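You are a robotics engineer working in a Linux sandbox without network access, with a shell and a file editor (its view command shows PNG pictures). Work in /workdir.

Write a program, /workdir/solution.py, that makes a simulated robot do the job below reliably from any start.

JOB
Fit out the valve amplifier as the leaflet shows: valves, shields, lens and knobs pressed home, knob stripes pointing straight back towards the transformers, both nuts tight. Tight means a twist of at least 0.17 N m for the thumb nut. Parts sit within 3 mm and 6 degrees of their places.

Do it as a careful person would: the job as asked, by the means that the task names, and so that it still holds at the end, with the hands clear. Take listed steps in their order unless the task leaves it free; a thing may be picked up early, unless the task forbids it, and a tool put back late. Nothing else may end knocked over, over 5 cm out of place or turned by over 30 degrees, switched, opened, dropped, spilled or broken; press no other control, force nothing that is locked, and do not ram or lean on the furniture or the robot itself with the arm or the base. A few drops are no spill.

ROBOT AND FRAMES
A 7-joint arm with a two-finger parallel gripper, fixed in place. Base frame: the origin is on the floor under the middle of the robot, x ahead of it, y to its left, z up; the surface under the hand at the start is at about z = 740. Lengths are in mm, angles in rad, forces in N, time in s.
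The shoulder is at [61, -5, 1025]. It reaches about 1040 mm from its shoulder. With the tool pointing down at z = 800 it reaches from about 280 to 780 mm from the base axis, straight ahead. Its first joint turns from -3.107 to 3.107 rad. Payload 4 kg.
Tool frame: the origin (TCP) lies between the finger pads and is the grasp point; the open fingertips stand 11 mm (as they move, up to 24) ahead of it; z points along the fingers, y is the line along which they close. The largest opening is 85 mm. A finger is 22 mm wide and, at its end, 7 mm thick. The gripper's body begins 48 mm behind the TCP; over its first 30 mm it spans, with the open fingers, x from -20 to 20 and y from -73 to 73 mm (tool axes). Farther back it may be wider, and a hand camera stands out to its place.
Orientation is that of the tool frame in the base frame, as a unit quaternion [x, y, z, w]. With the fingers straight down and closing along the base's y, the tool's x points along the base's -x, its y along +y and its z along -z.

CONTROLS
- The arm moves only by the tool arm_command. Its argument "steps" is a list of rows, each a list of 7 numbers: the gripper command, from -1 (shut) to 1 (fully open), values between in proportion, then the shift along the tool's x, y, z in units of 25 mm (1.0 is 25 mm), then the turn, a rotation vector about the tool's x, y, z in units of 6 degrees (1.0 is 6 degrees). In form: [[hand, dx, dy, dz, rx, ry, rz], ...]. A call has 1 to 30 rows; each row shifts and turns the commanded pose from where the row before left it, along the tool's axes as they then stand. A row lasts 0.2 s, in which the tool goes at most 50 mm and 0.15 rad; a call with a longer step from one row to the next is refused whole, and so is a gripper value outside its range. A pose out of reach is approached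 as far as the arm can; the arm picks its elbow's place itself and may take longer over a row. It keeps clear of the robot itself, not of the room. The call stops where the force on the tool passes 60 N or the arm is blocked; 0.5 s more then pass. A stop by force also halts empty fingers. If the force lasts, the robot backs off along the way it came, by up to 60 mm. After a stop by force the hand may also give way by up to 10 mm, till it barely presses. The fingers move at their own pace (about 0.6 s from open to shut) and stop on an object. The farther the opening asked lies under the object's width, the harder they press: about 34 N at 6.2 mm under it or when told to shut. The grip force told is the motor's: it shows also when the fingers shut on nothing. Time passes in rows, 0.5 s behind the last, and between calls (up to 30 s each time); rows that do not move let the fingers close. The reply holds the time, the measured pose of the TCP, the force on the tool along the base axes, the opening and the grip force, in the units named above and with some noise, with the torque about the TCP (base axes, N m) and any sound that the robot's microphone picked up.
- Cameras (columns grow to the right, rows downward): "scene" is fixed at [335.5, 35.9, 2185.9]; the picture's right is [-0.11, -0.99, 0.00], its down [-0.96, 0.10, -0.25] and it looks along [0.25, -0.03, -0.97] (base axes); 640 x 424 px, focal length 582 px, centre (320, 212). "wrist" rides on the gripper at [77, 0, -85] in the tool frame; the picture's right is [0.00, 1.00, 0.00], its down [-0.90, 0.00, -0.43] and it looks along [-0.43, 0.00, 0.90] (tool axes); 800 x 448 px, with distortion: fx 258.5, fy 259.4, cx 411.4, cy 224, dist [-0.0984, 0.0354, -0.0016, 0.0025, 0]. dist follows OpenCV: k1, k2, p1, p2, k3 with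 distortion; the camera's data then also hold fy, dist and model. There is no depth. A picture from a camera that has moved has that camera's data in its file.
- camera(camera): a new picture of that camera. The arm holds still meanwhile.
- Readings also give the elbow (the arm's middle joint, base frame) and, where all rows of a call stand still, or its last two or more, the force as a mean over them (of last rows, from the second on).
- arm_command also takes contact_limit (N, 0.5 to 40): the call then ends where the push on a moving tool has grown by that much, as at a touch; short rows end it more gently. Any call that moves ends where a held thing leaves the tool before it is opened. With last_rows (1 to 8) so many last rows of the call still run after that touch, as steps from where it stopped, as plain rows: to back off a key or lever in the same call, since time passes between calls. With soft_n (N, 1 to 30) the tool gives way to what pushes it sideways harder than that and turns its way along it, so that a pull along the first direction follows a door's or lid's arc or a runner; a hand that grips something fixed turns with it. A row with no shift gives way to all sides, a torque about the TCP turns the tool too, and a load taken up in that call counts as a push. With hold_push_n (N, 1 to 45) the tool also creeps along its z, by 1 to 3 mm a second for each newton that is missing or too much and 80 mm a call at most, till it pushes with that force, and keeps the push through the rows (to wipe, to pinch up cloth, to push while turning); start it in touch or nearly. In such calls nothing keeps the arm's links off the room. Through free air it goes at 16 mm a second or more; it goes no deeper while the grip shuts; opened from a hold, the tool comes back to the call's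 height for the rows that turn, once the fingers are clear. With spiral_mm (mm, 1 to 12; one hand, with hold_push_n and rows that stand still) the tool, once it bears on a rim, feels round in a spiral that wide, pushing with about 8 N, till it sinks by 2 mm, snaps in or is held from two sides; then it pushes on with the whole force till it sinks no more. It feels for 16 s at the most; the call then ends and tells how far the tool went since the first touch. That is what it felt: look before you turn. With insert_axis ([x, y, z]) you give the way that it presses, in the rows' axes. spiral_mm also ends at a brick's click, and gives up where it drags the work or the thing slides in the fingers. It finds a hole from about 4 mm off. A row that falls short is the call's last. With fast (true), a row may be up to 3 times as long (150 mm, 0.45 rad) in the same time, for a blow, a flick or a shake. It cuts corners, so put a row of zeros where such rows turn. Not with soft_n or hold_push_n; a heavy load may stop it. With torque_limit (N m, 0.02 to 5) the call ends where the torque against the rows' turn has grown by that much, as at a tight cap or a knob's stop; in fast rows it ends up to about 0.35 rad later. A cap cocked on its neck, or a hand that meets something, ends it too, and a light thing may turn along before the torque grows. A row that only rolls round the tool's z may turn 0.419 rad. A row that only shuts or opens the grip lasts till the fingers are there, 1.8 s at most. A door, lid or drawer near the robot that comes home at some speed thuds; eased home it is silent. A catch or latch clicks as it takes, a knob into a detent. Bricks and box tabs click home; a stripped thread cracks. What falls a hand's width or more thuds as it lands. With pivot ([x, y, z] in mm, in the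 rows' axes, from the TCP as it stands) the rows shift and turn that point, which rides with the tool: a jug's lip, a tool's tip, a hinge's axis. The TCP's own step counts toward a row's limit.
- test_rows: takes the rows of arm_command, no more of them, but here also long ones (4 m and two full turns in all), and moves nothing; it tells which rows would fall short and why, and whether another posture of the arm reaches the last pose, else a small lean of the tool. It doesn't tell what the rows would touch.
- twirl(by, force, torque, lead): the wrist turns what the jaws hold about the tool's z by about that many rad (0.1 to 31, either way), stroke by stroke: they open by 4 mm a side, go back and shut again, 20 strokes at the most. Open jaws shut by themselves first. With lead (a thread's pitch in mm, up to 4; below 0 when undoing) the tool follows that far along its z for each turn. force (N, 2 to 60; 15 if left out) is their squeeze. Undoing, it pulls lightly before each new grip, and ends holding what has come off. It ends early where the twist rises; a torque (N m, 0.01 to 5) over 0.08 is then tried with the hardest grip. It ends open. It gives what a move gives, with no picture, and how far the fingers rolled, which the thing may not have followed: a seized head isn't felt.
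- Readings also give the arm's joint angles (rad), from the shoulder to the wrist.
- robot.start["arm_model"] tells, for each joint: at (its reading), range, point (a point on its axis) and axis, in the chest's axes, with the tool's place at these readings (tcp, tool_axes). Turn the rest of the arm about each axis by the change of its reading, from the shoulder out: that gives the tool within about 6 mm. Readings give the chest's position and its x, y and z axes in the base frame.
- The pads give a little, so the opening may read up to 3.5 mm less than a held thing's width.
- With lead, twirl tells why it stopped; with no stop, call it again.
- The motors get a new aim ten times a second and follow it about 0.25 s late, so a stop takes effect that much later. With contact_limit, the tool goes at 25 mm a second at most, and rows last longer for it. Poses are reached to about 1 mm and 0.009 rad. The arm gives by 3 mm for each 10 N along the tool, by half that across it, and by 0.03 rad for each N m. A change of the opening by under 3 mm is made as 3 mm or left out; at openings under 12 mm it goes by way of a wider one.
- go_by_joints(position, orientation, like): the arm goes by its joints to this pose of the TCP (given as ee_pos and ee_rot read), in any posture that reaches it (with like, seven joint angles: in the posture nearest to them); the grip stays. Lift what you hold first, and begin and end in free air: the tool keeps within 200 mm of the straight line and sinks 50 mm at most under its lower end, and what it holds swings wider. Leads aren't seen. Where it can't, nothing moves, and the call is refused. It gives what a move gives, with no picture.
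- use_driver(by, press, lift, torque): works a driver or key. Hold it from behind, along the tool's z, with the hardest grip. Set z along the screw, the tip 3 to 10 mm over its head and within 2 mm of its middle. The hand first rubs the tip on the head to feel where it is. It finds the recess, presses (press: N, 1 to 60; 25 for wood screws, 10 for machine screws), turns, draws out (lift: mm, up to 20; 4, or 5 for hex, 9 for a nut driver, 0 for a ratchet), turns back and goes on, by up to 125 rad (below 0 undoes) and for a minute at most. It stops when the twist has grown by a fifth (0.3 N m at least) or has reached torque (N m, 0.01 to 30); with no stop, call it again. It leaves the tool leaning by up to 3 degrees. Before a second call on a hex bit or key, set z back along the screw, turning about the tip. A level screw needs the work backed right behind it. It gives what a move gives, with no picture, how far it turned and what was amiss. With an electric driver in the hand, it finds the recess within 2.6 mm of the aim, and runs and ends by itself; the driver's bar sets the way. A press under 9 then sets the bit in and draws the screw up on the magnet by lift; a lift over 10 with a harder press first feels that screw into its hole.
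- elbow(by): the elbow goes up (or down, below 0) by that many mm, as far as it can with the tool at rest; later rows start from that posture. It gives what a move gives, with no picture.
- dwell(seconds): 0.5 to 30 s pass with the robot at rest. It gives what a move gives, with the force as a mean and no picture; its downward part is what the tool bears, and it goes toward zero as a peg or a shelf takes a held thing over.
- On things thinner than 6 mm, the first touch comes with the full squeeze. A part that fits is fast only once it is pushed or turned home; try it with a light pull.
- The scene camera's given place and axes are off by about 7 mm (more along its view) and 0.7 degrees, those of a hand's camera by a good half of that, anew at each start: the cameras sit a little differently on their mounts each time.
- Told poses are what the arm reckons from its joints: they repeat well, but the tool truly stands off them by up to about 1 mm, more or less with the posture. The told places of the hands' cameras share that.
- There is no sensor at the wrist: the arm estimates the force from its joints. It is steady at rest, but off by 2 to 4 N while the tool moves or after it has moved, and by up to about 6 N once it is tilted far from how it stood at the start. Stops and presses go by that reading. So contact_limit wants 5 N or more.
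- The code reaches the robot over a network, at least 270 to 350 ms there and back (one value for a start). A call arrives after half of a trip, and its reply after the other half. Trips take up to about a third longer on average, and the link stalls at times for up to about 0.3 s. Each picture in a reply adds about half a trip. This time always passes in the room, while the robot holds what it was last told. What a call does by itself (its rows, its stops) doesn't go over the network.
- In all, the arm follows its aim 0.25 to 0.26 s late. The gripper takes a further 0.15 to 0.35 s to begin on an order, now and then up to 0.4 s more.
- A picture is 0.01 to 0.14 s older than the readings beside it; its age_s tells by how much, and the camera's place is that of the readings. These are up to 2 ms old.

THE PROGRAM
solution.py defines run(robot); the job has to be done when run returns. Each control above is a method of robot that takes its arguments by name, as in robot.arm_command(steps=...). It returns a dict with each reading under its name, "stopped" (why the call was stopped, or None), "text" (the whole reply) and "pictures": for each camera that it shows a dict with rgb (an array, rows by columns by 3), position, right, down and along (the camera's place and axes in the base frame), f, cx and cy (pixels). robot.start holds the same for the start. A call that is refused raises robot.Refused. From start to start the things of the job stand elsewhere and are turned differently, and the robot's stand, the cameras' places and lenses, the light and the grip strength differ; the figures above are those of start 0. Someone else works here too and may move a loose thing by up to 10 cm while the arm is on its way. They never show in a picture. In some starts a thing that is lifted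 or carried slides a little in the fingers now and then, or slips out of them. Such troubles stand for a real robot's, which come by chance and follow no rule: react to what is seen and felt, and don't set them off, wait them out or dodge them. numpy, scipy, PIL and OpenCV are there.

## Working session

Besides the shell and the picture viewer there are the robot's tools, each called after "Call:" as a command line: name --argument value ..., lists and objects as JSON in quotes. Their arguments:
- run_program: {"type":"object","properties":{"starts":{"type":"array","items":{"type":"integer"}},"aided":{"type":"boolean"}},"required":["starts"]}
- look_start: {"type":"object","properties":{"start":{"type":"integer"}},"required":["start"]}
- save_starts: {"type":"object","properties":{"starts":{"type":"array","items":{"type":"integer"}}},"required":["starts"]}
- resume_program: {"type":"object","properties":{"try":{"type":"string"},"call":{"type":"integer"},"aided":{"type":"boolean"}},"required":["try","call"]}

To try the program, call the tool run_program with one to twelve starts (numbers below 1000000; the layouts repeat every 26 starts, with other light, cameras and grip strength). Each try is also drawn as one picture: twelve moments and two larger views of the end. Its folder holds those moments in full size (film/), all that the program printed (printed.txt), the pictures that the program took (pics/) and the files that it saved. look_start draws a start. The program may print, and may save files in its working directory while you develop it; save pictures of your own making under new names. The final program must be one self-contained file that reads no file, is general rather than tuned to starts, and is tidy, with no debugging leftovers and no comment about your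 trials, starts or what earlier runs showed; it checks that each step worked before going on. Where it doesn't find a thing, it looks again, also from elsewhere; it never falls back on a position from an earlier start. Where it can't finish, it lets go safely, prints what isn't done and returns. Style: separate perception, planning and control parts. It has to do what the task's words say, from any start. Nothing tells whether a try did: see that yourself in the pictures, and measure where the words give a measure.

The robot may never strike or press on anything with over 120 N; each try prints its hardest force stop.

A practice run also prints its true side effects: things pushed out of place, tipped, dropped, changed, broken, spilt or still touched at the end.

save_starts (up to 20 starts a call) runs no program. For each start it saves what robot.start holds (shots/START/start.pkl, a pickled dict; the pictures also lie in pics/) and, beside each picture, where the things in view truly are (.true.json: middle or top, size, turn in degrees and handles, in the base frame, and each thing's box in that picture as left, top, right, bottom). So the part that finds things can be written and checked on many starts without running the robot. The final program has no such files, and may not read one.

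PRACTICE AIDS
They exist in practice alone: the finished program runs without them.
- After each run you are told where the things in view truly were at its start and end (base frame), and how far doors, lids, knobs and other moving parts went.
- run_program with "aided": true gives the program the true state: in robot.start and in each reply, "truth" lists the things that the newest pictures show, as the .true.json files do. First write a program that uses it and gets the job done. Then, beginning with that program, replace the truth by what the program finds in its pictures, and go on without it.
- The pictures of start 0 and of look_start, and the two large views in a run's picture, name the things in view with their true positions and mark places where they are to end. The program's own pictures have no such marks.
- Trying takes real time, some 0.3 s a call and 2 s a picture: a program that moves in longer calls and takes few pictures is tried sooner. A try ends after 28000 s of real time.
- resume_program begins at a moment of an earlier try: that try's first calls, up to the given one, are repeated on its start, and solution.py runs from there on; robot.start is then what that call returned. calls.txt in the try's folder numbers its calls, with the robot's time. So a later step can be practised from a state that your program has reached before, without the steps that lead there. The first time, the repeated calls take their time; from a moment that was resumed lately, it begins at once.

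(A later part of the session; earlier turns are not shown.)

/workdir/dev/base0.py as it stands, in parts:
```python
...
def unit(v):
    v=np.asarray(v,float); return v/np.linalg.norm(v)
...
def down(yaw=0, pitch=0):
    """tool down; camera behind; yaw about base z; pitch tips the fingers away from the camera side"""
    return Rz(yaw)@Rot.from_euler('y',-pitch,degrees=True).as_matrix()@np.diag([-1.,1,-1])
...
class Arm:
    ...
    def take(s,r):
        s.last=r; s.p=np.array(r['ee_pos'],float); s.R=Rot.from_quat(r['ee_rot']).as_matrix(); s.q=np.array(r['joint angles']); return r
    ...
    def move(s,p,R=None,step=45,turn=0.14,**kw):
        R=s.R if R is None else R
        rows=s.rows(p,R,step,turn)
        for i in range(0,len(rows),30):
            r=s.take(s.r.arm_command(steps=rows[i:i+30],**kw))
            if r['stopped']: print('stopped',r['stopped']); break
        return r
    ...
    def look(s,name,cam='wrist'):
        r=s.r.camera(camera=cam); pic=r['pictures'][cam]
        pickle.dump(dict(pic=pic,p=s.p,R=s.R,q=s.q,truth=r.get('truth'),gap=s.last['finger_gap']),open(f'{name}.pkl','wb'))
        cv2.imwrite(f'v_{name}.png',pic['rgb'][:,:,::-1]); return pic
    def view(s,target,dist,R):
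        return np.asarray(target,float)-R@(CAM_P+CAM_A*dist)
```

View /workdir/tmp/a.png

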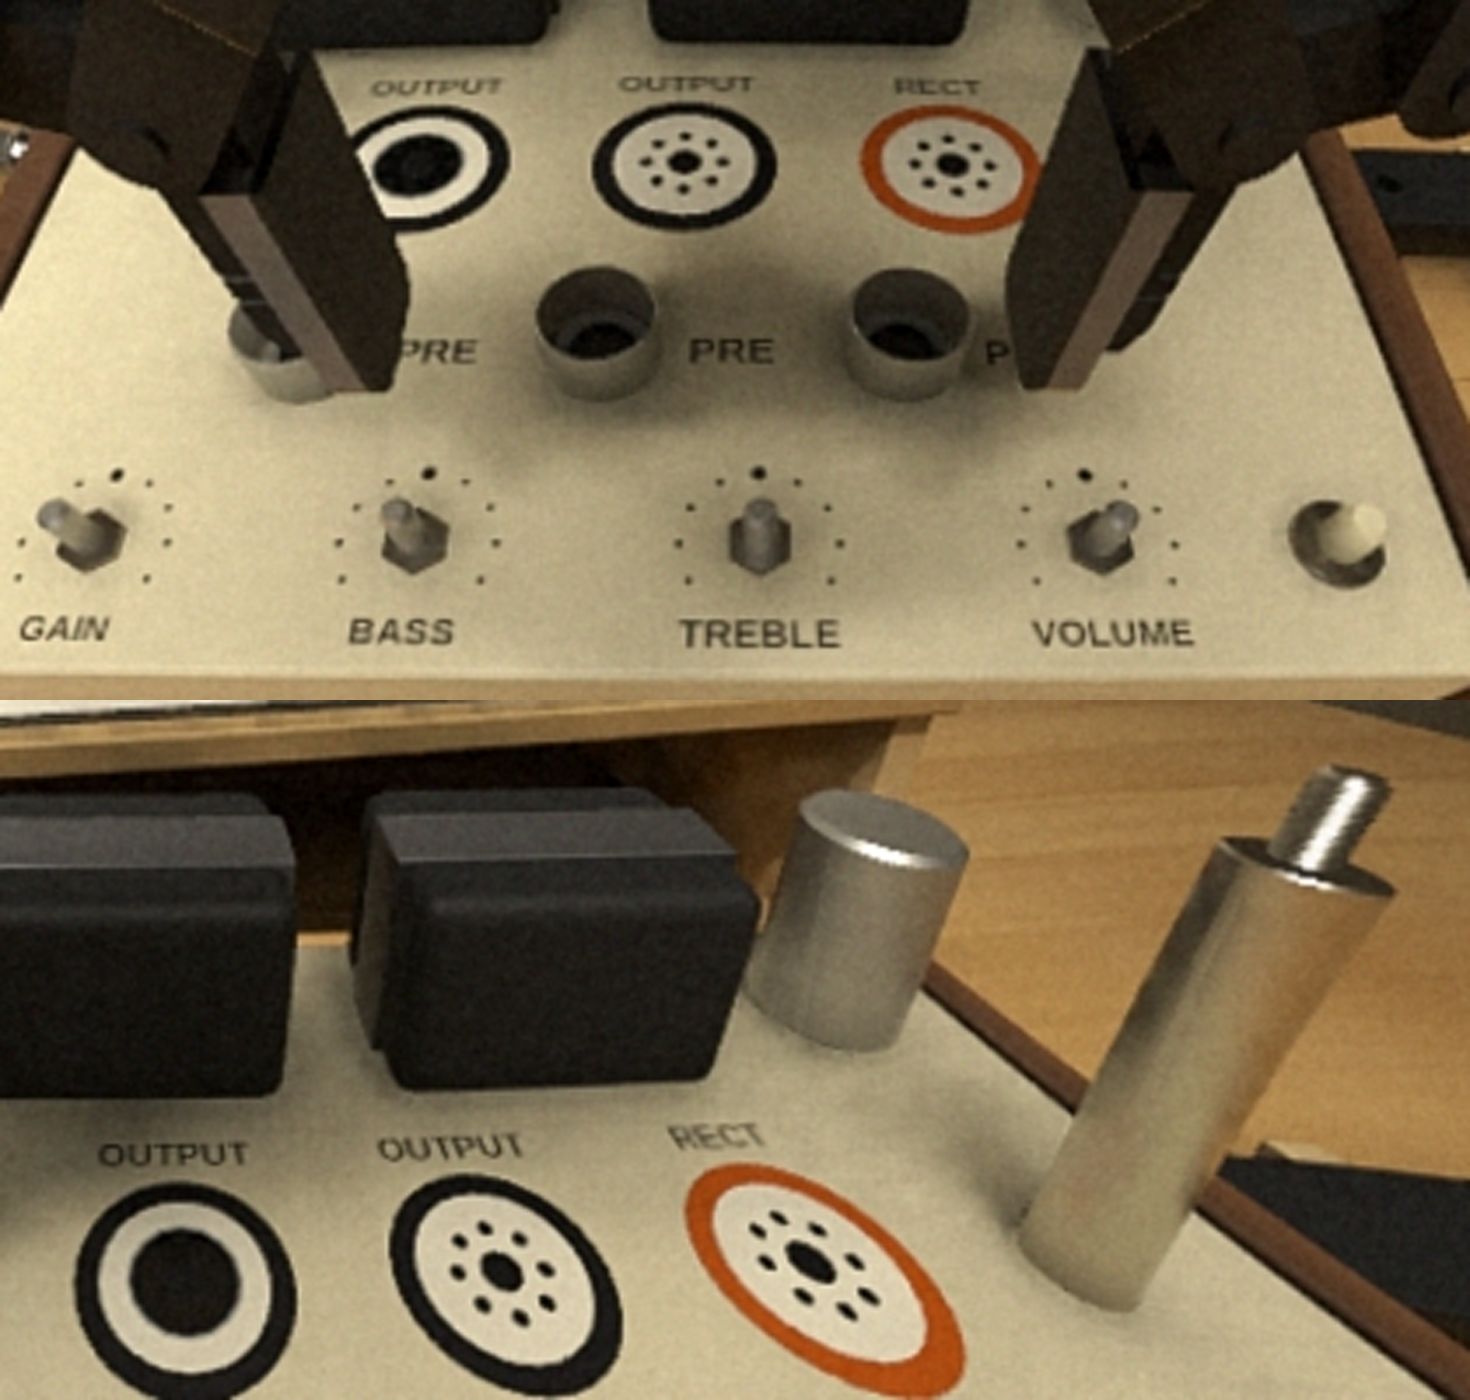

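```bash
cd /workdir; cat > dev/kin0.py <<'EOF'

def skew_rot(axis, ang):
    K=np.array([[0,-axis[2],axis[1]],[axis[2],0,-axis[0]],[-axis[1],axis[0],0]])
    return np.eye(3)+np.sin(ang)[...,None,None]*K+(1-np.cos(ang))[...,None,None]*(K@K)
class Kin:
    def __init__(s,start):
        m=start['arm_model']; C=np.array(start['chest axes']).T; c=np.array(start['chest position'])
        s.at=np.array(m['at']); s.lo,s.hi=np.array(m['range']).T
        s.pt=np.array(m['point'])@C.T+c; s.ax=np.array([unit(C@a) for a in m['axis']])
        s.tcp=C@m['tcp']+c; u,_,v=np.linalg.svd(C@np.array(m['tool_axes']).T); s.R0=u@v
    def fk(s,q):
        q=np.atleast_2d(q); n=len(q); R=np.tile(np.eye(3),(n,1,1)); t=np.zeros((n,3)); P=[];A=[]
        for j in range(7):
            P.append(R@s.pt[j]+t); A.append(R@s.ax[j])
            R=R@skew_rot(s.ax[j],q[:,j]-s.at[j]); t=P[-1]-R@s.pt[j]
        return R@s.tcp+t, R@s.R0, np.stack(P,1), np.stack(A,1)
    def ik(s,p,R,q,it=40):
        q=np.array(np.atleast_2d(q),float)
        for i in range(it):
            pp,RR,P,A=s.fk(q)
            e=np.hstack([(p-pp)/300,Rot.from_matrix(R@RR.transpose(0,2,1)).as_rotvec()])
            J=np.concatenate([np.cross(A,pp[:,None]-P)/300,A],2).transpose(0,2,1)
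            dq=(J.transpose(0,2,1)@np.linalg.solve(J@J.transpose(0,2,1)+1e-3*np.eye(6),e[...,None]))[...,0]
            q+=dq*np.minimum(1,0.5/np.abs(dq).max(1,keepdims=True).clip(1e-9))
            q=(q+np.pi)%(2*np.pi)-np.pi
            q[:,[1,3,5]]=q[:,[1,3,5]].clip(s.lo[[1,3,5]]+.03,s.hi[[1,3,5]]-.03)
        return q,np.linalg.norm(e,axis=1)*300
    def solve(s,p,R):
        a=-math.atan2(p[1],p[0])*np.sign(-s.ax[0][2])
        seeds=[[a,.6,0,1.2,j5,j6,j7] for j5,j6 in((0,1.2),(1.5,1),(-1.5,1),(0,-1),(3,1)) for j7 in (-2,0,2)]
        q,e=s.ik(np.array(p,float),R,seeds)
        cost=e*10+np.abs(q[:,2])+0.2*np.abs(q[:,4])+5*np.maximum(0,np.abs(q)-2.7).sum(1)
        i=cost.argmin(); return q[i],e[i]
def goj(a,kin,p,R):
    q,e=kin.solve(p,R)
    try:
        r=a.take(a.r.go_by_joints(position=[float(v) for v in p],orientation=Rot.from_matrix(R).as_quat().tolist(),like=q.tolist()))
    except a.r.Refused as x:
        print('refused',x,q.round(2),e); return
    print('goj t',r['time_s'],'want',q.round(2),round(e,1),'got',a.q.round(2),'err',(a.p-p).round(1),'fk',(kin.fk(a.q)[0][0]-a.p).round(1), r['stopped'])
    return r
EOF
cat > dev/e2.py <<'EOF'
def run(robot):
    a=Arm(robot); k=Kin(robot.start)
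    c=np.array([675,-60,790.])
    i=0
    for yaw,pitch,dist in [(0,0,260),(60,0,260),(-60,0,260),(120,0,260),(-120,0,260),(180,-10,260),(0,30,240),(45,30,240),(-45,30,240),(0,-25,240),(90,25,300),(-90,25,300)]:
        R=down(yaw,pitch); p=a.view(c+[-20,0,0],dist,R); p[2]=max(p[2],950)
        r=goj(a,k,p,R)
        if i==0 and r: print(r['text'])
        a.look(f'amp{i}'); a.look(f'sc{i}','scene'); i+=1
    goj(a,k,[520,-60,950],down(0,45))
    for y in (-160,-60,40):
        a.move([545,y,830],down(0,45)); a.look(f'amp{i}'); i+=1
    a.move([545,-60,850],down(0,45))
    for y in (-140,-60,20):
        a.move([660,y,830],down(0,0)) if y==-140 and 0 else None
    a.move([560,-60,980],down(0,0))
    for y in (-140,-60,20):
        a.move([650,y,850],down(0,0)); a.look(f'amp{i}'); i+=1
    a.move([600,-60,1000],down(0,0))
    for y,z in((40,1000),(-160,1000),(-60,930)):
        a.move([790,y,z+30],down(0,75)); a.look(f'leaf{i}'); i+=1
        print(a.last['text'])
EOF
cat dev/base0.py dev/kin0.py dev/e2.py > solution.py
```

```text
(no output)
```

Call:
run_program --starts '[3]' --aided true

```text
start 3: the program ran to its end; ended at 133 s after 58 calls; force stops 0; side effects: none; picture: runs/006_start3/film.png
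truly, at the start (base frame, mm): valve amplifier middle [675.0, -60.0, 821.0], turned -90.0 degrees; valve guard middle [778.0, -416.0, 757.0], turned -92.0 degrees; small valve middle [533.0, 168.0, 750.0], turned 11.0 degrees; small valve middle [618.0, 392.0, 750.0], turned -129.0 degrees; small valve middle [742.0, 312.0, 750.0], turned 143.0 degrees; output valve middle [834.0, 396.0, 755.0], turned 115.0 degrees; output valve middle [776.0, 181.0, 755.0], turned -96.0 degrees; rectifier valve middle [451.0, 279.0, 758.0], turned 25.0 degrees; valve shield middle [786.0, 274.0, 754.0], turned -40.0 degrees; valve shield middle [448.0, 92.0, 754.0], turned -114.0 degrees; valve shield middle [463.0, 24.0, 754.0], turned 16.0 degrees; amplifier knob middle [493.0, -151.0, 748.0], turned -172.0 degrees; amplifier knob middle [606.0, -313.0, 748.0], turned -117.0 degrees; amplifier knob middle [666.0, -374.0, 748.0], turned -171.0 degrees; amplifier knob middle [686.0, -443.0, 748.0], turned -86.0 degrees; lamp lens middle [609.0, -497.0, 748.0], turned 84.0 degrees
truly, at the end (base frame, mm): valve amplifier middle [675.0, -60.0, 821.0], turned -90.0 degrees; valve guard middle [778.0, -416.0, 757.0], turned -92.0 degrees; small valve middle [533.0, 168.0, 750.0], turned 11.0 degrees; small valve middle [618.0, 392.0, 750.0], turned -129.0 degrees; small valve middle [742.0, 312.0, 750.0], turned 143.0 degrees; output valve middle [834.0, 396.0, 755.0], turned 115.0 degrees; output valve middle [776.0, 181.0, 755.0], turned -96.0 degrees; rectifier valve middle [451.0, 279.0, 758.0], turned 25.0 degrees; valve shield middle [786.0, 274.0, 754.0], turned -40.0 degrees; valve shield middle [448.0, 92.0, 754.0], turned -114.0 degrees; valve shield middle [463.0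, 24.0, 754.0], turned 16.0 degrees; amplifier knob middle [493.0, -151.0, 748.0], turned -172.0 degrees; amplifier knob middle [606.0, -313.0, 748.0], turned -117.0 degrees; amplifier knob middle [666.0, -374.0, 748.0], turned -171.0 degrees; amplifier knob middle [686.0, -443.0, 748.0], turned -86.0 degrees; lamp lens middle [609.0, -497.0, 748.0], turned 84.0 degrees
ne
goj t 44.2 want [-0.13  0.66 -0.03  1.25 -0.    1.06  0.11] 0.0 got [-0.12  0.66 -0.02  1.25 -0.01  1.06  0.11] err [-0.1 -0.1  0.3] fk [ 0.2 -0.7 -0. ] None
goj t 54.2 want [-0.11  0.29  0.08  2.01 -0.34  0.34 -2.67] 0.0 got [-0.07  0.29  0.13  2.01 -0.4   0.35 -2.61] err [-0.2  0.1  0. ] fk [-0.3 -0.8 -0.2] None
goj t 59.8 want [-0.48  0.54  0.04  1.59 -0.65  0.96 -1.48] 0.0 got [-0.49  0.54  0.02  1.59 -0.65  0.96 -1.48] err [-0.2 -0.1 -0.5] fk [-0.1 -0.2 -0.2] None
goj t 70.8 want [ 0.23  0.45 -0.04  1.75  0.69  0.79  1.64] 0.0 got [ 0.21  0.45 -0.06  1.75  0.7   0.79  1.62] err [ 0.4 -0.1 -0.3] fk [-0.3  0.1  0.2] None
refused it found no way there; nothing moved [-0.04  1.6  -0.12  0.06  0.22  2.01 -2.92] 162.0156306806409
goj t 82.3 want [-0.45  1.02  0.15  0.59 -0.5   1.75 -1.06] 0.0 got [-0.45  1.02  0.14  0.59 -0.5   1.75 -1.06] err [ 0.3 -0.  -0.4] fk [-0.2  0.8  0.1] None
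goj t 91.0 want [ 0.26  0.87 -0.15  0.92  0.52  1.53  1.14] 0.0 got [ 0.25  0.87 -0.16  0.92  0.52  1.53  1.14] err [0.1 0.2 0.8] fk [ 0.3 -0.4 -0. ] None
goj t 98.4 want [-0.16  0.2   0.1   2.39  0.74 -0.3   2.59] 0.0 got [-0.12  0.2   0.15  2.39  0.78 -0.3   2.56] err [-0.1  0.2 -0.3] fk [ 0.2 -0.2  0.4] None
time_s: 126.2
ee_pos: [790.1, 38.9, 1031.0]
ee_rot: [0.003, 0.794, -0.002, 0.607]
wrist_force: [2.7, -0.4, -1.6]
torque: [-0.09, 0.0, 0.18]
finger_gap: 85.2
grasp_force: 0.0
joint angles: [0.876, 1.154, 1.463, 1.908, 0.531, -0.925, 1.66]
elbow: [315.9, 291.0, 1189.0]
joints allow a turn about the tool's z of: [6.283, -2.967]
chest position: [-0.1, 0.1, 1024.9]
chest axes: [[1.0, 0.0, 0.0], [0.0, 1.0, 0.0], [0.0, 0.0, 1.0]]
time_s: 129.5
ee_pos: [790.9, -158.2, 1031.9]
ee_rot: [-0.002, 0.792, 0.002, 0.611]
wrist_force: [2.2, 0.7, -2.3]
torque: [0.01, -0.16, 0.06]
finger_gap: 85.2
grasp_force: 0.0
joint angles: [0.389, 1.159, 1.424, 1.815, 0.585, -1.311, 1.742]
elbow: [423.0, 137.0, 1188.1]
joints allow a turn about the tool's z of: [6.283, -2.793]
chest position: [-0.1, 0.1, 1024.9]
chest axes: [[1.0, 0.0, 0.0], [0.0, 1.0, 0.0], [0.0, 0.0, 1.0]]
time_s: 132.4
ee_pos: [790.5, -62.2, 958.3]
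ee_rot: [-0.001, 0.794, -0.002, 0.608]
wrist_force: [3.2, -1.0, -1.6]
torque: [-0.03, 0.06, 0.18]
finger_gap: 85.2
grasp_force: 0.1
joint angles: [0.607, 1.283, 1.351, 1.929, 0.375, -1.199, 1.801]
elbow: [399.0, 223.1, 1138.1]
joints allow a turn about the tool's z of: [6.283, -2.618]
chest position: [-0.1, 0.1, 1024.9]
chest axes: [[1.0, 0.0, 0.0], [0.0, 1.0, 0.0], [0.0, 0.0, 1.0]]
```

```bash
cd /workdir; head -22 runs/006_start3/printed.txt | cut -c1-200; cat > dev/mont.py <<'EOF'
import sys, cv2, numpy as np
def mont(files,cols,out='tmp/a.png',scale=1,flip=False,crop=None):
    ims=[]
    for f in files:
        im=cv2.imread(f) if isinstance(f,str) else f
        if flip: im=im[::-1,::-1]
        if crop: im=im[crop[1]:crop[3],crop[0]:crop[2]]
        im=cv2.resize(np.ascontiguousarray(im),None,fx=scale,fy=scale,interpolation=cv2.INTER_CUBIC if scale>1 else cv2.INTER_AREA)
        if isinstance(f,str): cv2.putText(im,f.split('/')[-1][:-4],(3,14),0,.5,(0,255,255),1)
        ims.append(im)
    h=max(i.shape[0] for i in ims); w=max(i.shape[1] for i in ims)
    ims=[cv2.copyMakeBorder(i,0,h-i.shape[0],0,w-i.shape[1],0) for i in ims]
    while len(ims)%cols: ims.append(ims[0]*0)
    cv2.imwrite(out,np.vstack([np.hstack(ims[i:i+cols]) for i in range(0,len(ims),cols)]))
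EOF
python3 -c "
from dev.mont import *
d='runs/006_start3/'
mont([d+f'v_amp{i}.png' for i in (0,1,3,5,6,8,10,12,13,14,15,17)],3,scale=.75,flip=True)
mont([d+f'v_sc{i}.png' for i in (0,1,2,3,4,5,7,8,11)],3,'tmp/b.png')
mont([d+f'v_leaf{i}.png' for i in (18,19,20)],1,'tmp/c.png',scale=2,flip=True,crop=(100,130,700,448))
"
```

```text
goj t 1.8 want [ 0.24  0.74  0.71  1.22 -0.47  1.35 -2.71] 0.0 got [ 0.24  0.74  0.7   1.22 -0.46  1.35 -2.72] err [-0.3  0.7 -0.5] fk [-0.4  0.2  0.2] None
time_s: 1.8
ee_pos: [619.9, -59.3, 949.5]
ee_rot: [0.0, 1.0, -0.001, -0.001]
wrist_force: [0.0, 1.7, 0.4]
torque: [-0.36, 0.1, 0.04]
finger_gap: 85.2
grasp_force: 0.0
joint angles: [0.243, 0.74, 0.702, 1.215, -0.461, 1.346, -2.716]
elbow: [339.9, 62.1, 1333.0]
chest position: [-0.1, 0.1, 1024.9]
chest axes: [[1.0, 0.0001, 0.0], [-0.0001, 1.0, 0.0], [0.0, 0.0, 1.0]]
goj t 6.2 want [-0.16  0.73 -0.01  1.1   0.    1.32 -1.94] 0.0 got [-0.17  0.73 -0.02  1.09  0.01  1.32 -1.94] err [-0.4 -0.2  0.2] fk [0.4 0.4 0.2] None
goj t 20.2 want [-0.07  0.71 -0.03  1.13  0.02  1.3   2.14] 0.0 got [-0.07  0.71 -0.02  1.13  0.02  1.3   2.14] err [0.  0.3 0.1] fk [-0.4 -0.1 -0.4] None
goj t 30.9 want [-0.06  0.82  0.21  0.92 -0.16  1.41 -0.81] 0.0 got [-0.05  0.83  0.24  0.91 -0.18  1.42 -0.8 ] err [0.3 0.2 0.3] fk [-0.7  0.2  0.2] None
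goj t 38.8 want [ 0.04  0.81  0.21  0.95 -0.15  1.4   1.18] 0.0 got [ 0.03  0.8   0.18  0.96 -0.13  1.39  1.17] err [-0.2  0.5 -0.5] fk [-0.4  0.1 -0.2] None
goj t 44.2 want [-0.13  0.66 -0.03  1.25 -0.    1.06  0.11] 0.0 got [-0.12  0.66 -0.02  1.25 -0.01  1.06  0.11] err [-0.1 -0.1  0.3] fk [ 0.2 -0.7 -0. ] None
goj t 54.2 want [-0.11  0.29  0.08  2.01 -0.34  0.34 -2.67] 0.0 got [-0.07  0.29  0.13  2.01 -0.4   0.35 -2.61] err [-0.2  0.1  0. ] fk [-0.3 -0.8 -0.2] None
goj t 59.8 want [-0.48  0.54  0.04  1.59 -0.65  0.96 -1.48] 0.0 got [-0.49  0.54  0.02  1.59 -0.65  0.96 -1.48] err [-0.2 -0.1 -0.5] fk [-0.1 -0.2 -0.2] None
goj t 70.8 want [ 0.23  0.45 -0.04  1.75  0.69  0.79  1.64] 0.0 got [ 0.21  0.45 -0.06  1.75  0.7   0.79  1.62] err [ 0.4 -0.1 -0.3] fk [-0.3  0.1  0.2] None
refused it found no way there; nothing moved [-0.04  1.6  -0.12  0.06  0.22  2.01 -2.92] 162.0156306806409
goj t 82.3 want [-0.45  1.02  0.15  0.59 -0.5   1.75 -1.06] 0.0 got [-0.45  1.02  0.14  0.59 -0.5   1.75 -1.06] err [ 0.3 -0.  -0.4] fk [-0.2  0.8  0.1] None
```

View /workdir/tmp/a.png

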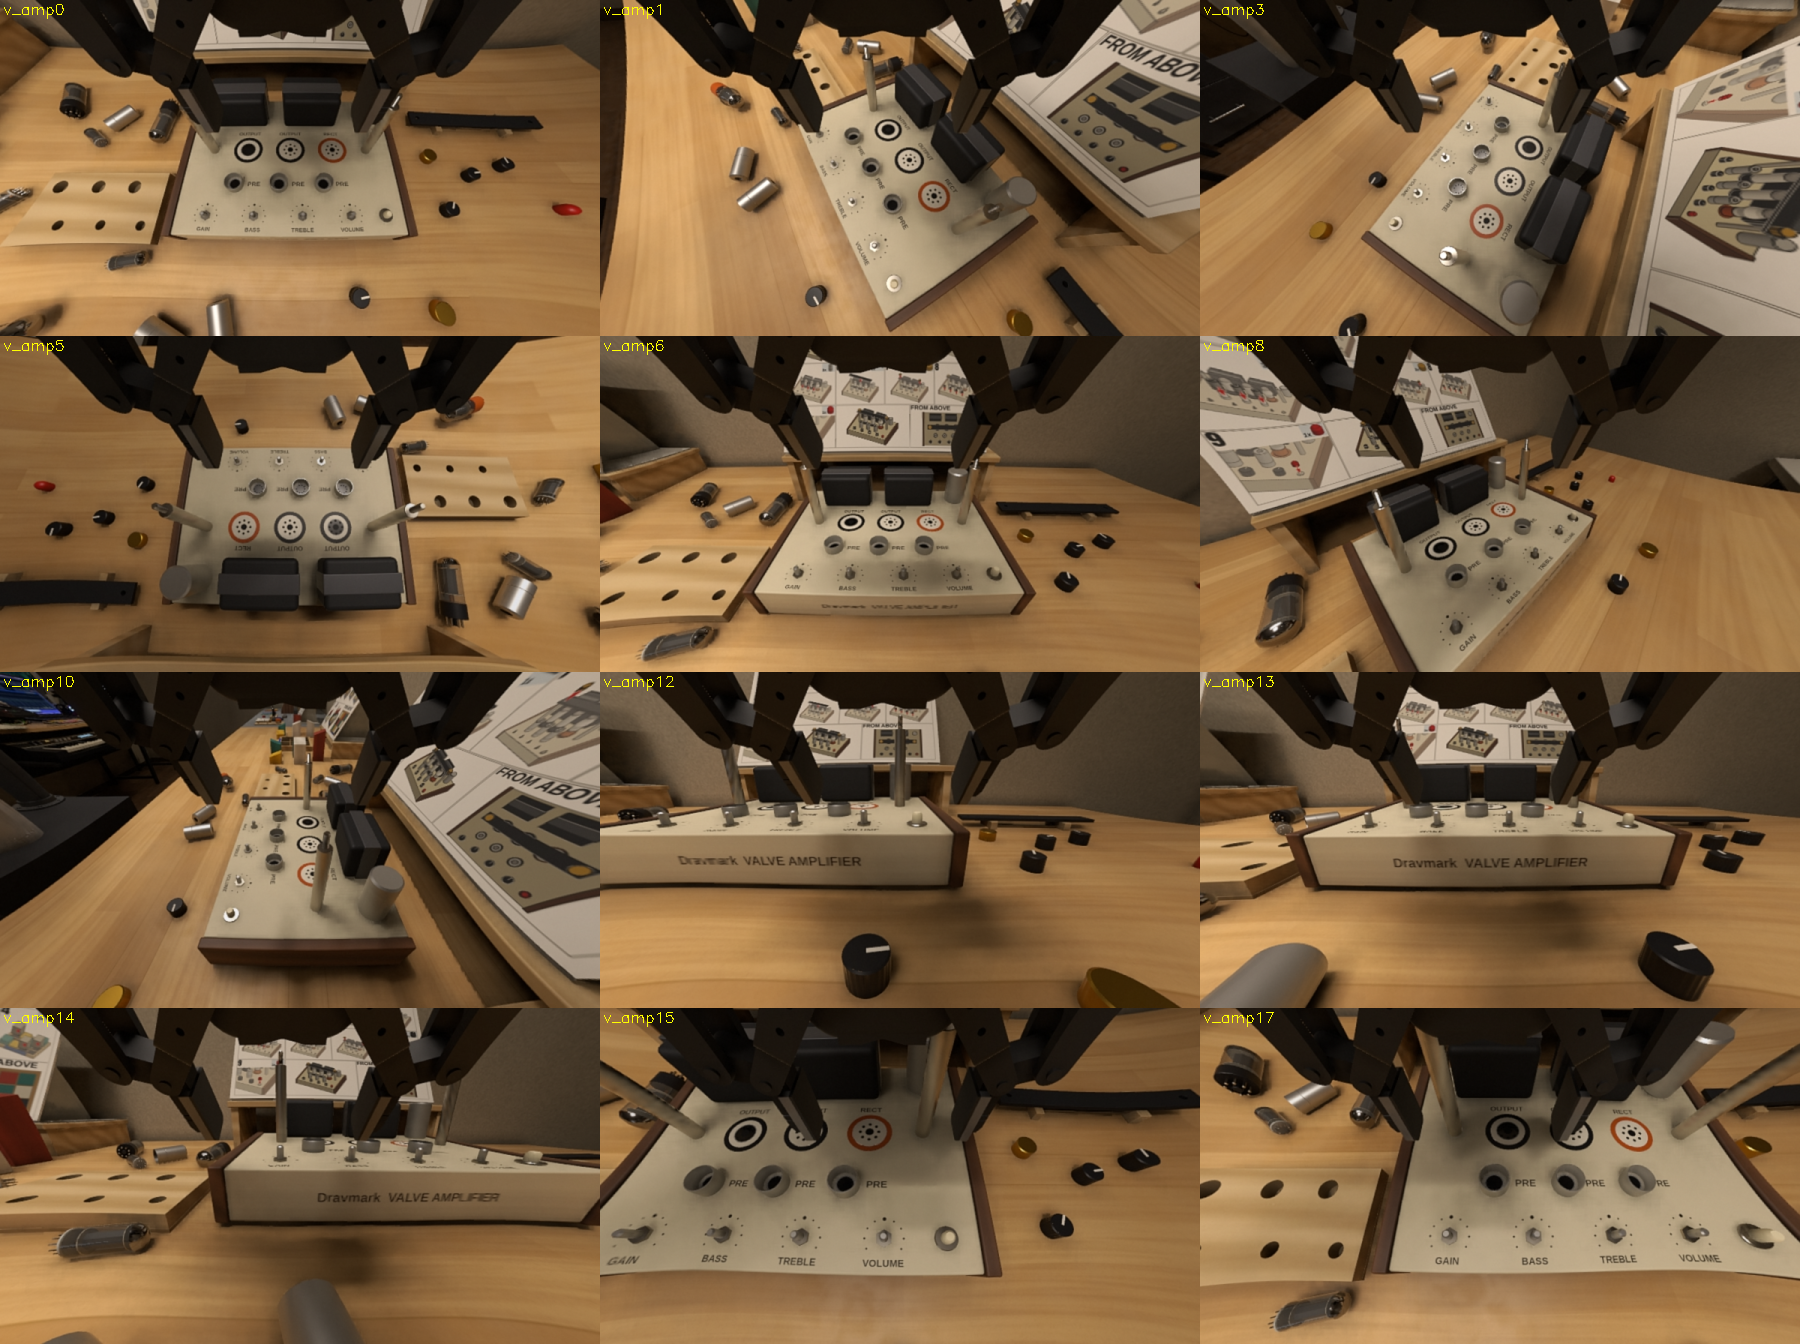

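View /workdir/tmp/b.png

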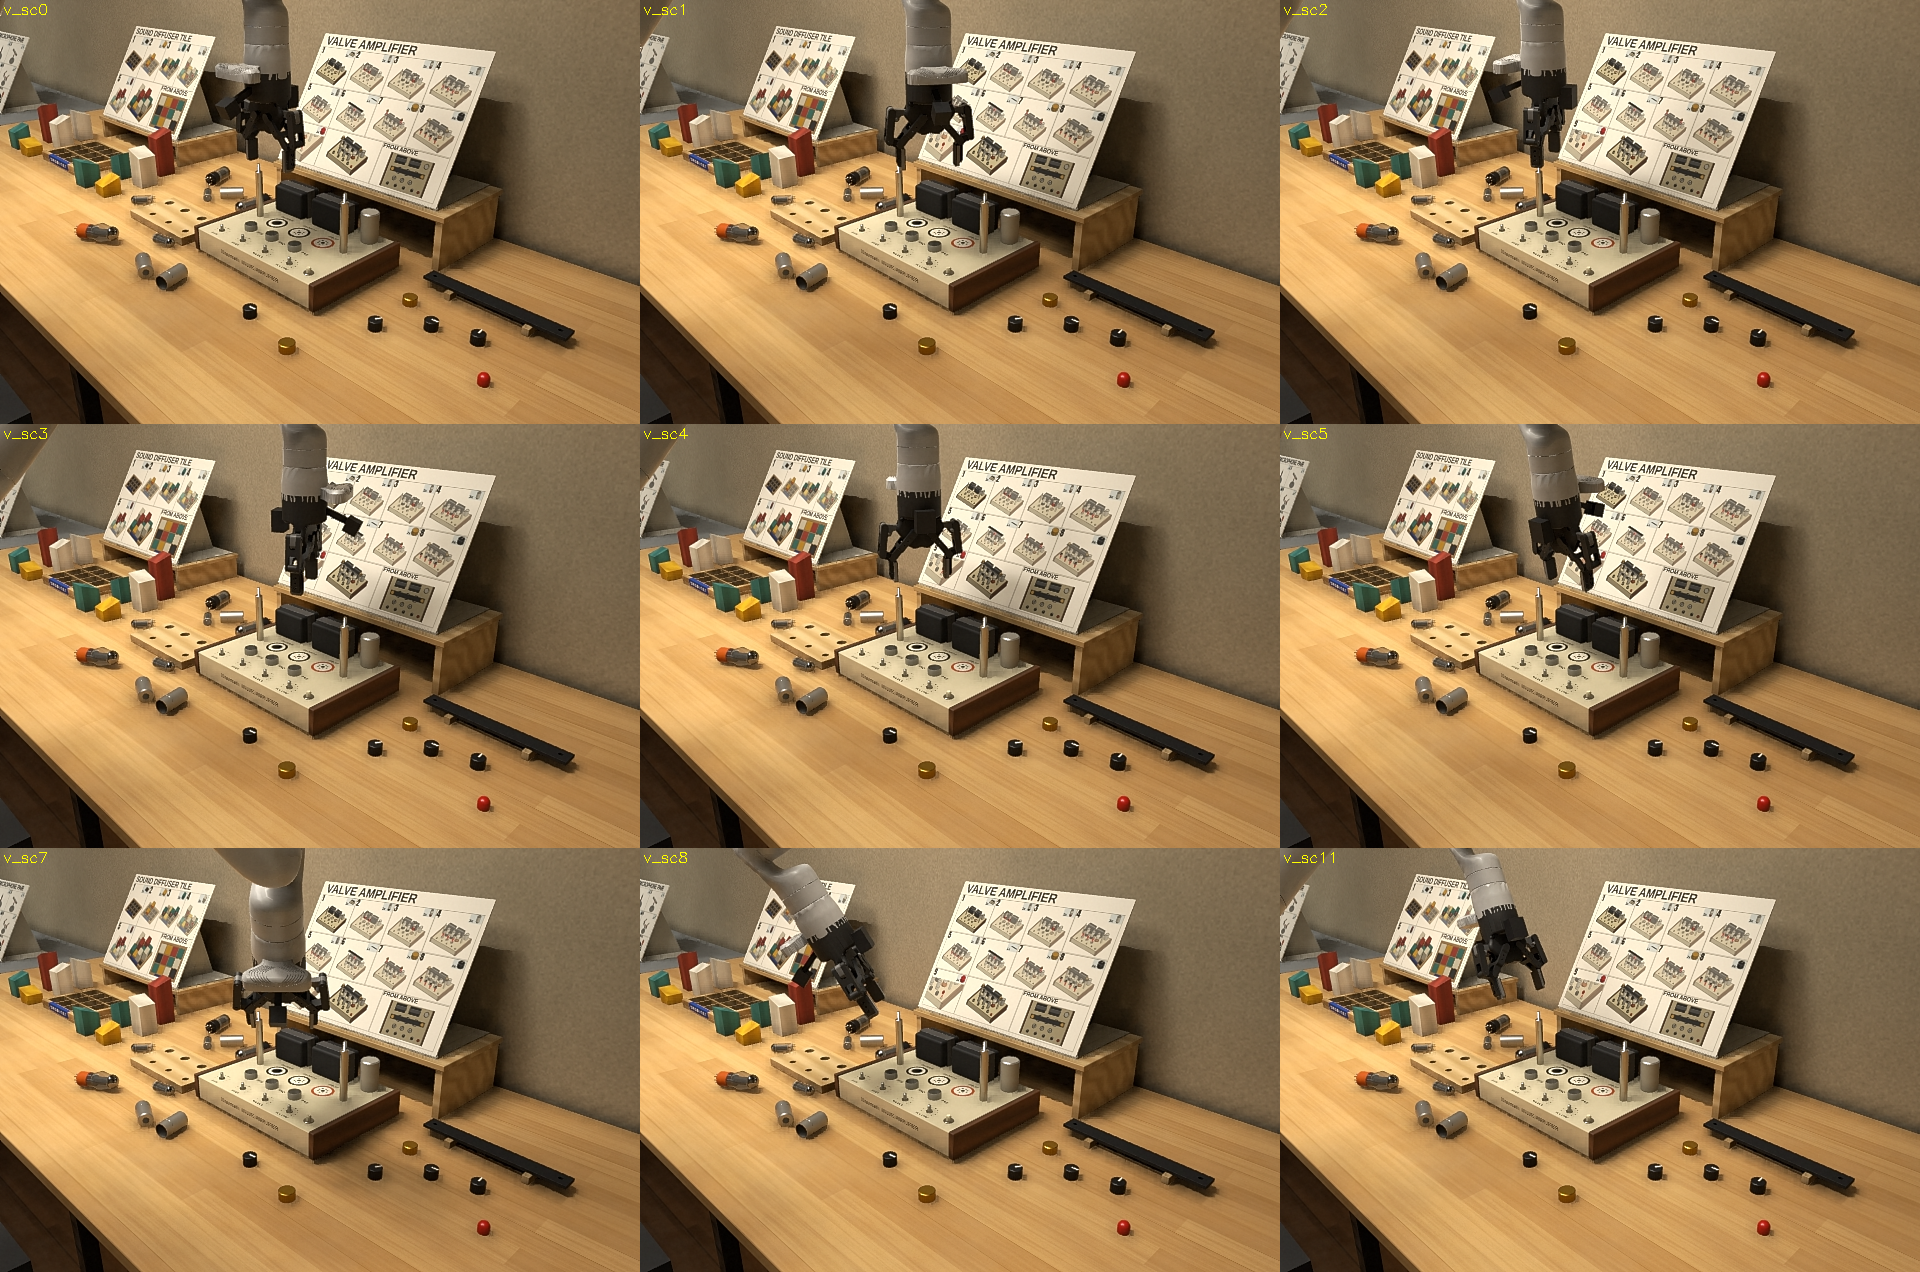

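View /workdir/tmp/c.png

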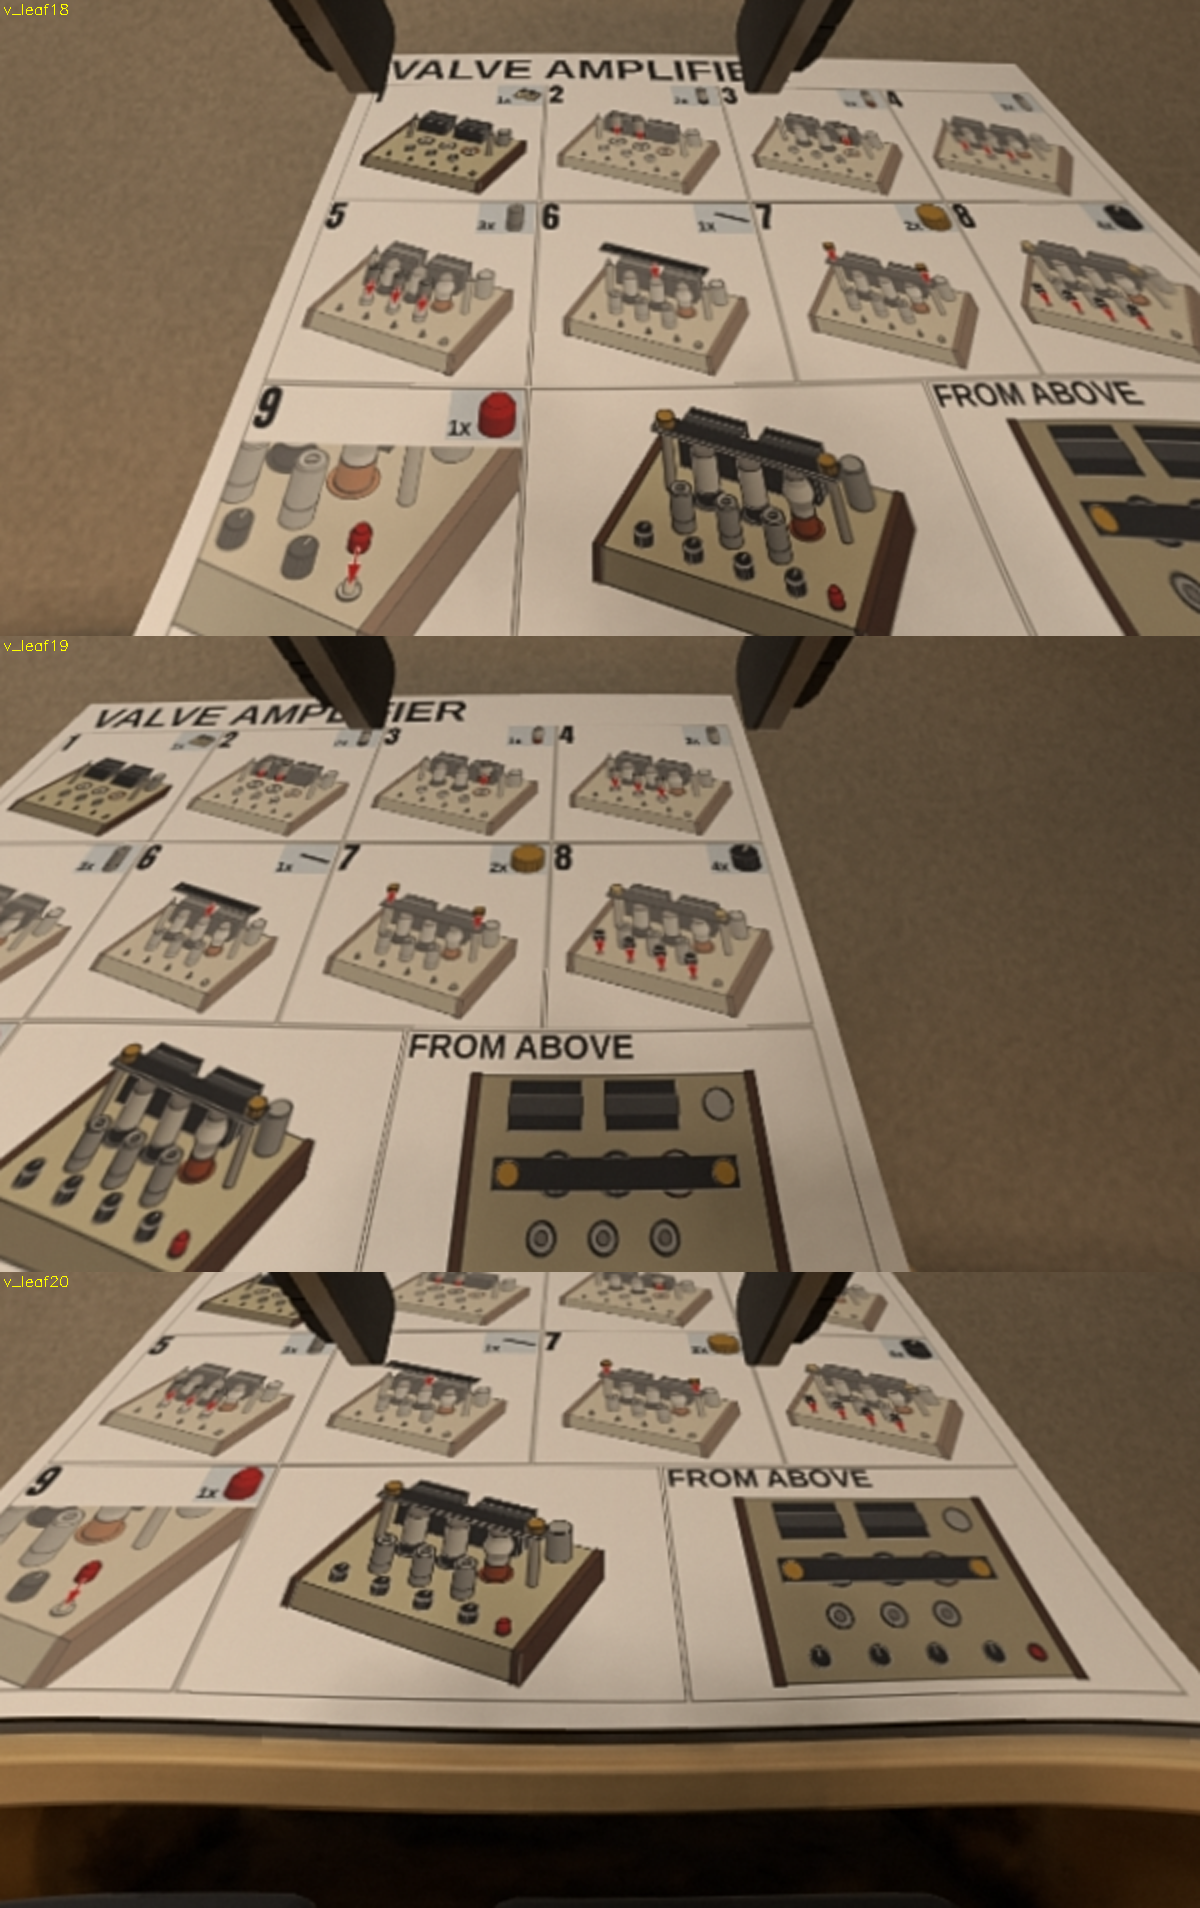

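```bash
cd /workdir; cat > dev/cam0.py <<'EOF'
import numpy as np, cv2, pickle
from scipy.spatial.transform import Rotation as Rot
class Cam:
    def __init__(s,pic,corr=np.zeros(7)):
        s.rgb=pic['rgb']; R=np.column_stack([pic['right'],pic['down'],pic['along']]); u,_,v=np.linalg.svd(R); R=u@v
        s.p=np.array(pic['position'])+R@corr[:3]; s.R=R@Rot.from_rotvec(corr[3:6]).as_matrix()
        k=1+corr[6]; s.f=np.array([pic['f'],pic.get('fy',pic['f'])])*k; s.c=np.array([pic['cx'],pic['cy']]); s.d=np.array(pic.get('dist',np.zeros(5)))
        if len(corr)>7: s.c=s.c+corr[7:9]
        if len(corr)>9: s.d=s.d+np.r_[corr[9:11],0,0,0]
    def proj(s,P):
        q=(np.asarray(P,float)-s.p)@s.R; z=np.maximum(q[...,2],1); x=q[...,0]/z; y=q[...,1]/z; r=x*x+y*y
        k1,k2,p1,p2,_=s.d; g=1+k1*r+k2*r*r
        return np.stack([x*g+2*p1*x*y+p2*(r+2*x*x),y*g+p1*(r+2*y*y)+2*p2*x*y],-1)*s.f+s.c
    def ray(s,uv):
        K=np.array([[s.f[0],0,s.c[0]],[0,s.f[1],s.c[1]],[0,0,1]])
        n=cv2.undistortPointsIter(np.array(uv,float).reshape(-1,1,2),K,s.d,None,None,(3,50,1e-8))[:,0]
        d=np.c_[n,np.ones(len(n))]@s.R.T; return d/np.linalg.norm(d,axis=1,keepdims=True)
    def hit(s,uv,z):
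        d=s.ray(uv); return s.p+d*((z-s.p[2])/d[:,2])[:,None]
    def plane(s,o,ex,ey,w,h,res):
        u,v=np.meshgrid((np.arange(w)-(w-1)/2)*res,(np.arange(h)-(h-1)/2)*res)
        m=s.proj(np.array(o)+u[...,None]*np.array(ex)+v[...,None]*np.array(ey)).astype(np.float32)
        return cv2.remap(s.rgb,m[...,0],m[...,1],cv2.INTER_CUBIC)
def load(f): return pickle.load(open(f,'rb'))
EOF
cat > dev/m1.py <<'EOF'
from dev.cam0 import *
from scipy.optimize import least_squares
d='runs/006_start3/'
ids=[0,1,2,3,4,5,6,7,8,10,11,15,16,17]
D={i:load(d+f'amp{i}.pkl') for i in ids}
# orange ring centre + 2 black rings by iterated rectification
def ring(cam,c,orange):
    im=cam.plane(c,[1,0,0],[0,1,0],160,160,.4).astype(np.float32)
    g=im[...,2]; 
    yy,xx=np.mgrid[-55:56,-55:56]*.4; r=np.hypot(xx,yy)
    t=np.where((r>16.3)&(r<20.5),0,1).astype(np.float32)
    m=cv2.matchTemplate(g,t,cv2.TM_CCOEFF_NORMED,mask=(r>12).astype(np.float32)); _,s,_,l=cv2.minMaxLoc(m)
    c2=np.array(c)+[(l[0]+55-79.5)*.4,(l[1]+55-79.5)*.4,0]
    return c2,s
if __name__=='__main__':
    cam=Cam(D[16]['pic'])
    for z in (785,):
        im=Cam(D[0]['pic']).plane([675,-60,z],[0,-1,0],[-1,0,0],1080,780,1/3)
        for x in range(-160,161,20): cv2.line(im,(540+3*x,0),(540+3*x,12),(255,0,0)); cv2.putText(im,str(x),(530+3*x,24),0,.35,(0,255,255))
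        for y in range(-120,121,20): cv2.line(im,(0,390-3*y),(12,390-3*y),(255,0,0)); cv2.putText(im,str(y),(14,394-3*y),0,.35,(0,255,255))
        cv2.imwrite('tmp/a.png',im[...,::-1])
    print([(t['centre']) for t in D[0]['truth']][:2], D[0]['pic']['position']-D[0]['p'])
    for i in (0,5,10): print(D[i]['R'].T@(D[i]['pic']['position']-D[i]['p']), (D[i]['R'].T@Cam(D[i]['pic']).R).round(4).tolist())
EOF
python3 -m dev.m1
```

```text
[[675.0, -60.0, 821.0], [778.0, -416.0, 757.0]] [-76.7  -0.2  84.8]
[ 76.86944586  -0.36944586 -84.64586111] [[-0.0013, -0.9023, -0.4311], [1.0, -0.0018, 0.0008], [-0.0015, -0.4311, 0.9023]]
[ 76.43818231   0.46211026 -84.04148225] [[0.0003, -0.9025, -0.4308], [1.0, 0.0003, 0.0001], [0.0, -0.4308, 0.9025]]
[ 7.66669591e+01  5.64139763e-02 -8.45301970e+01] [[0.0003, -0.9034, -0.4289], [1.0, 0.0005, -0.0005], [0.0007, -0.4289, 0.9034]]
```

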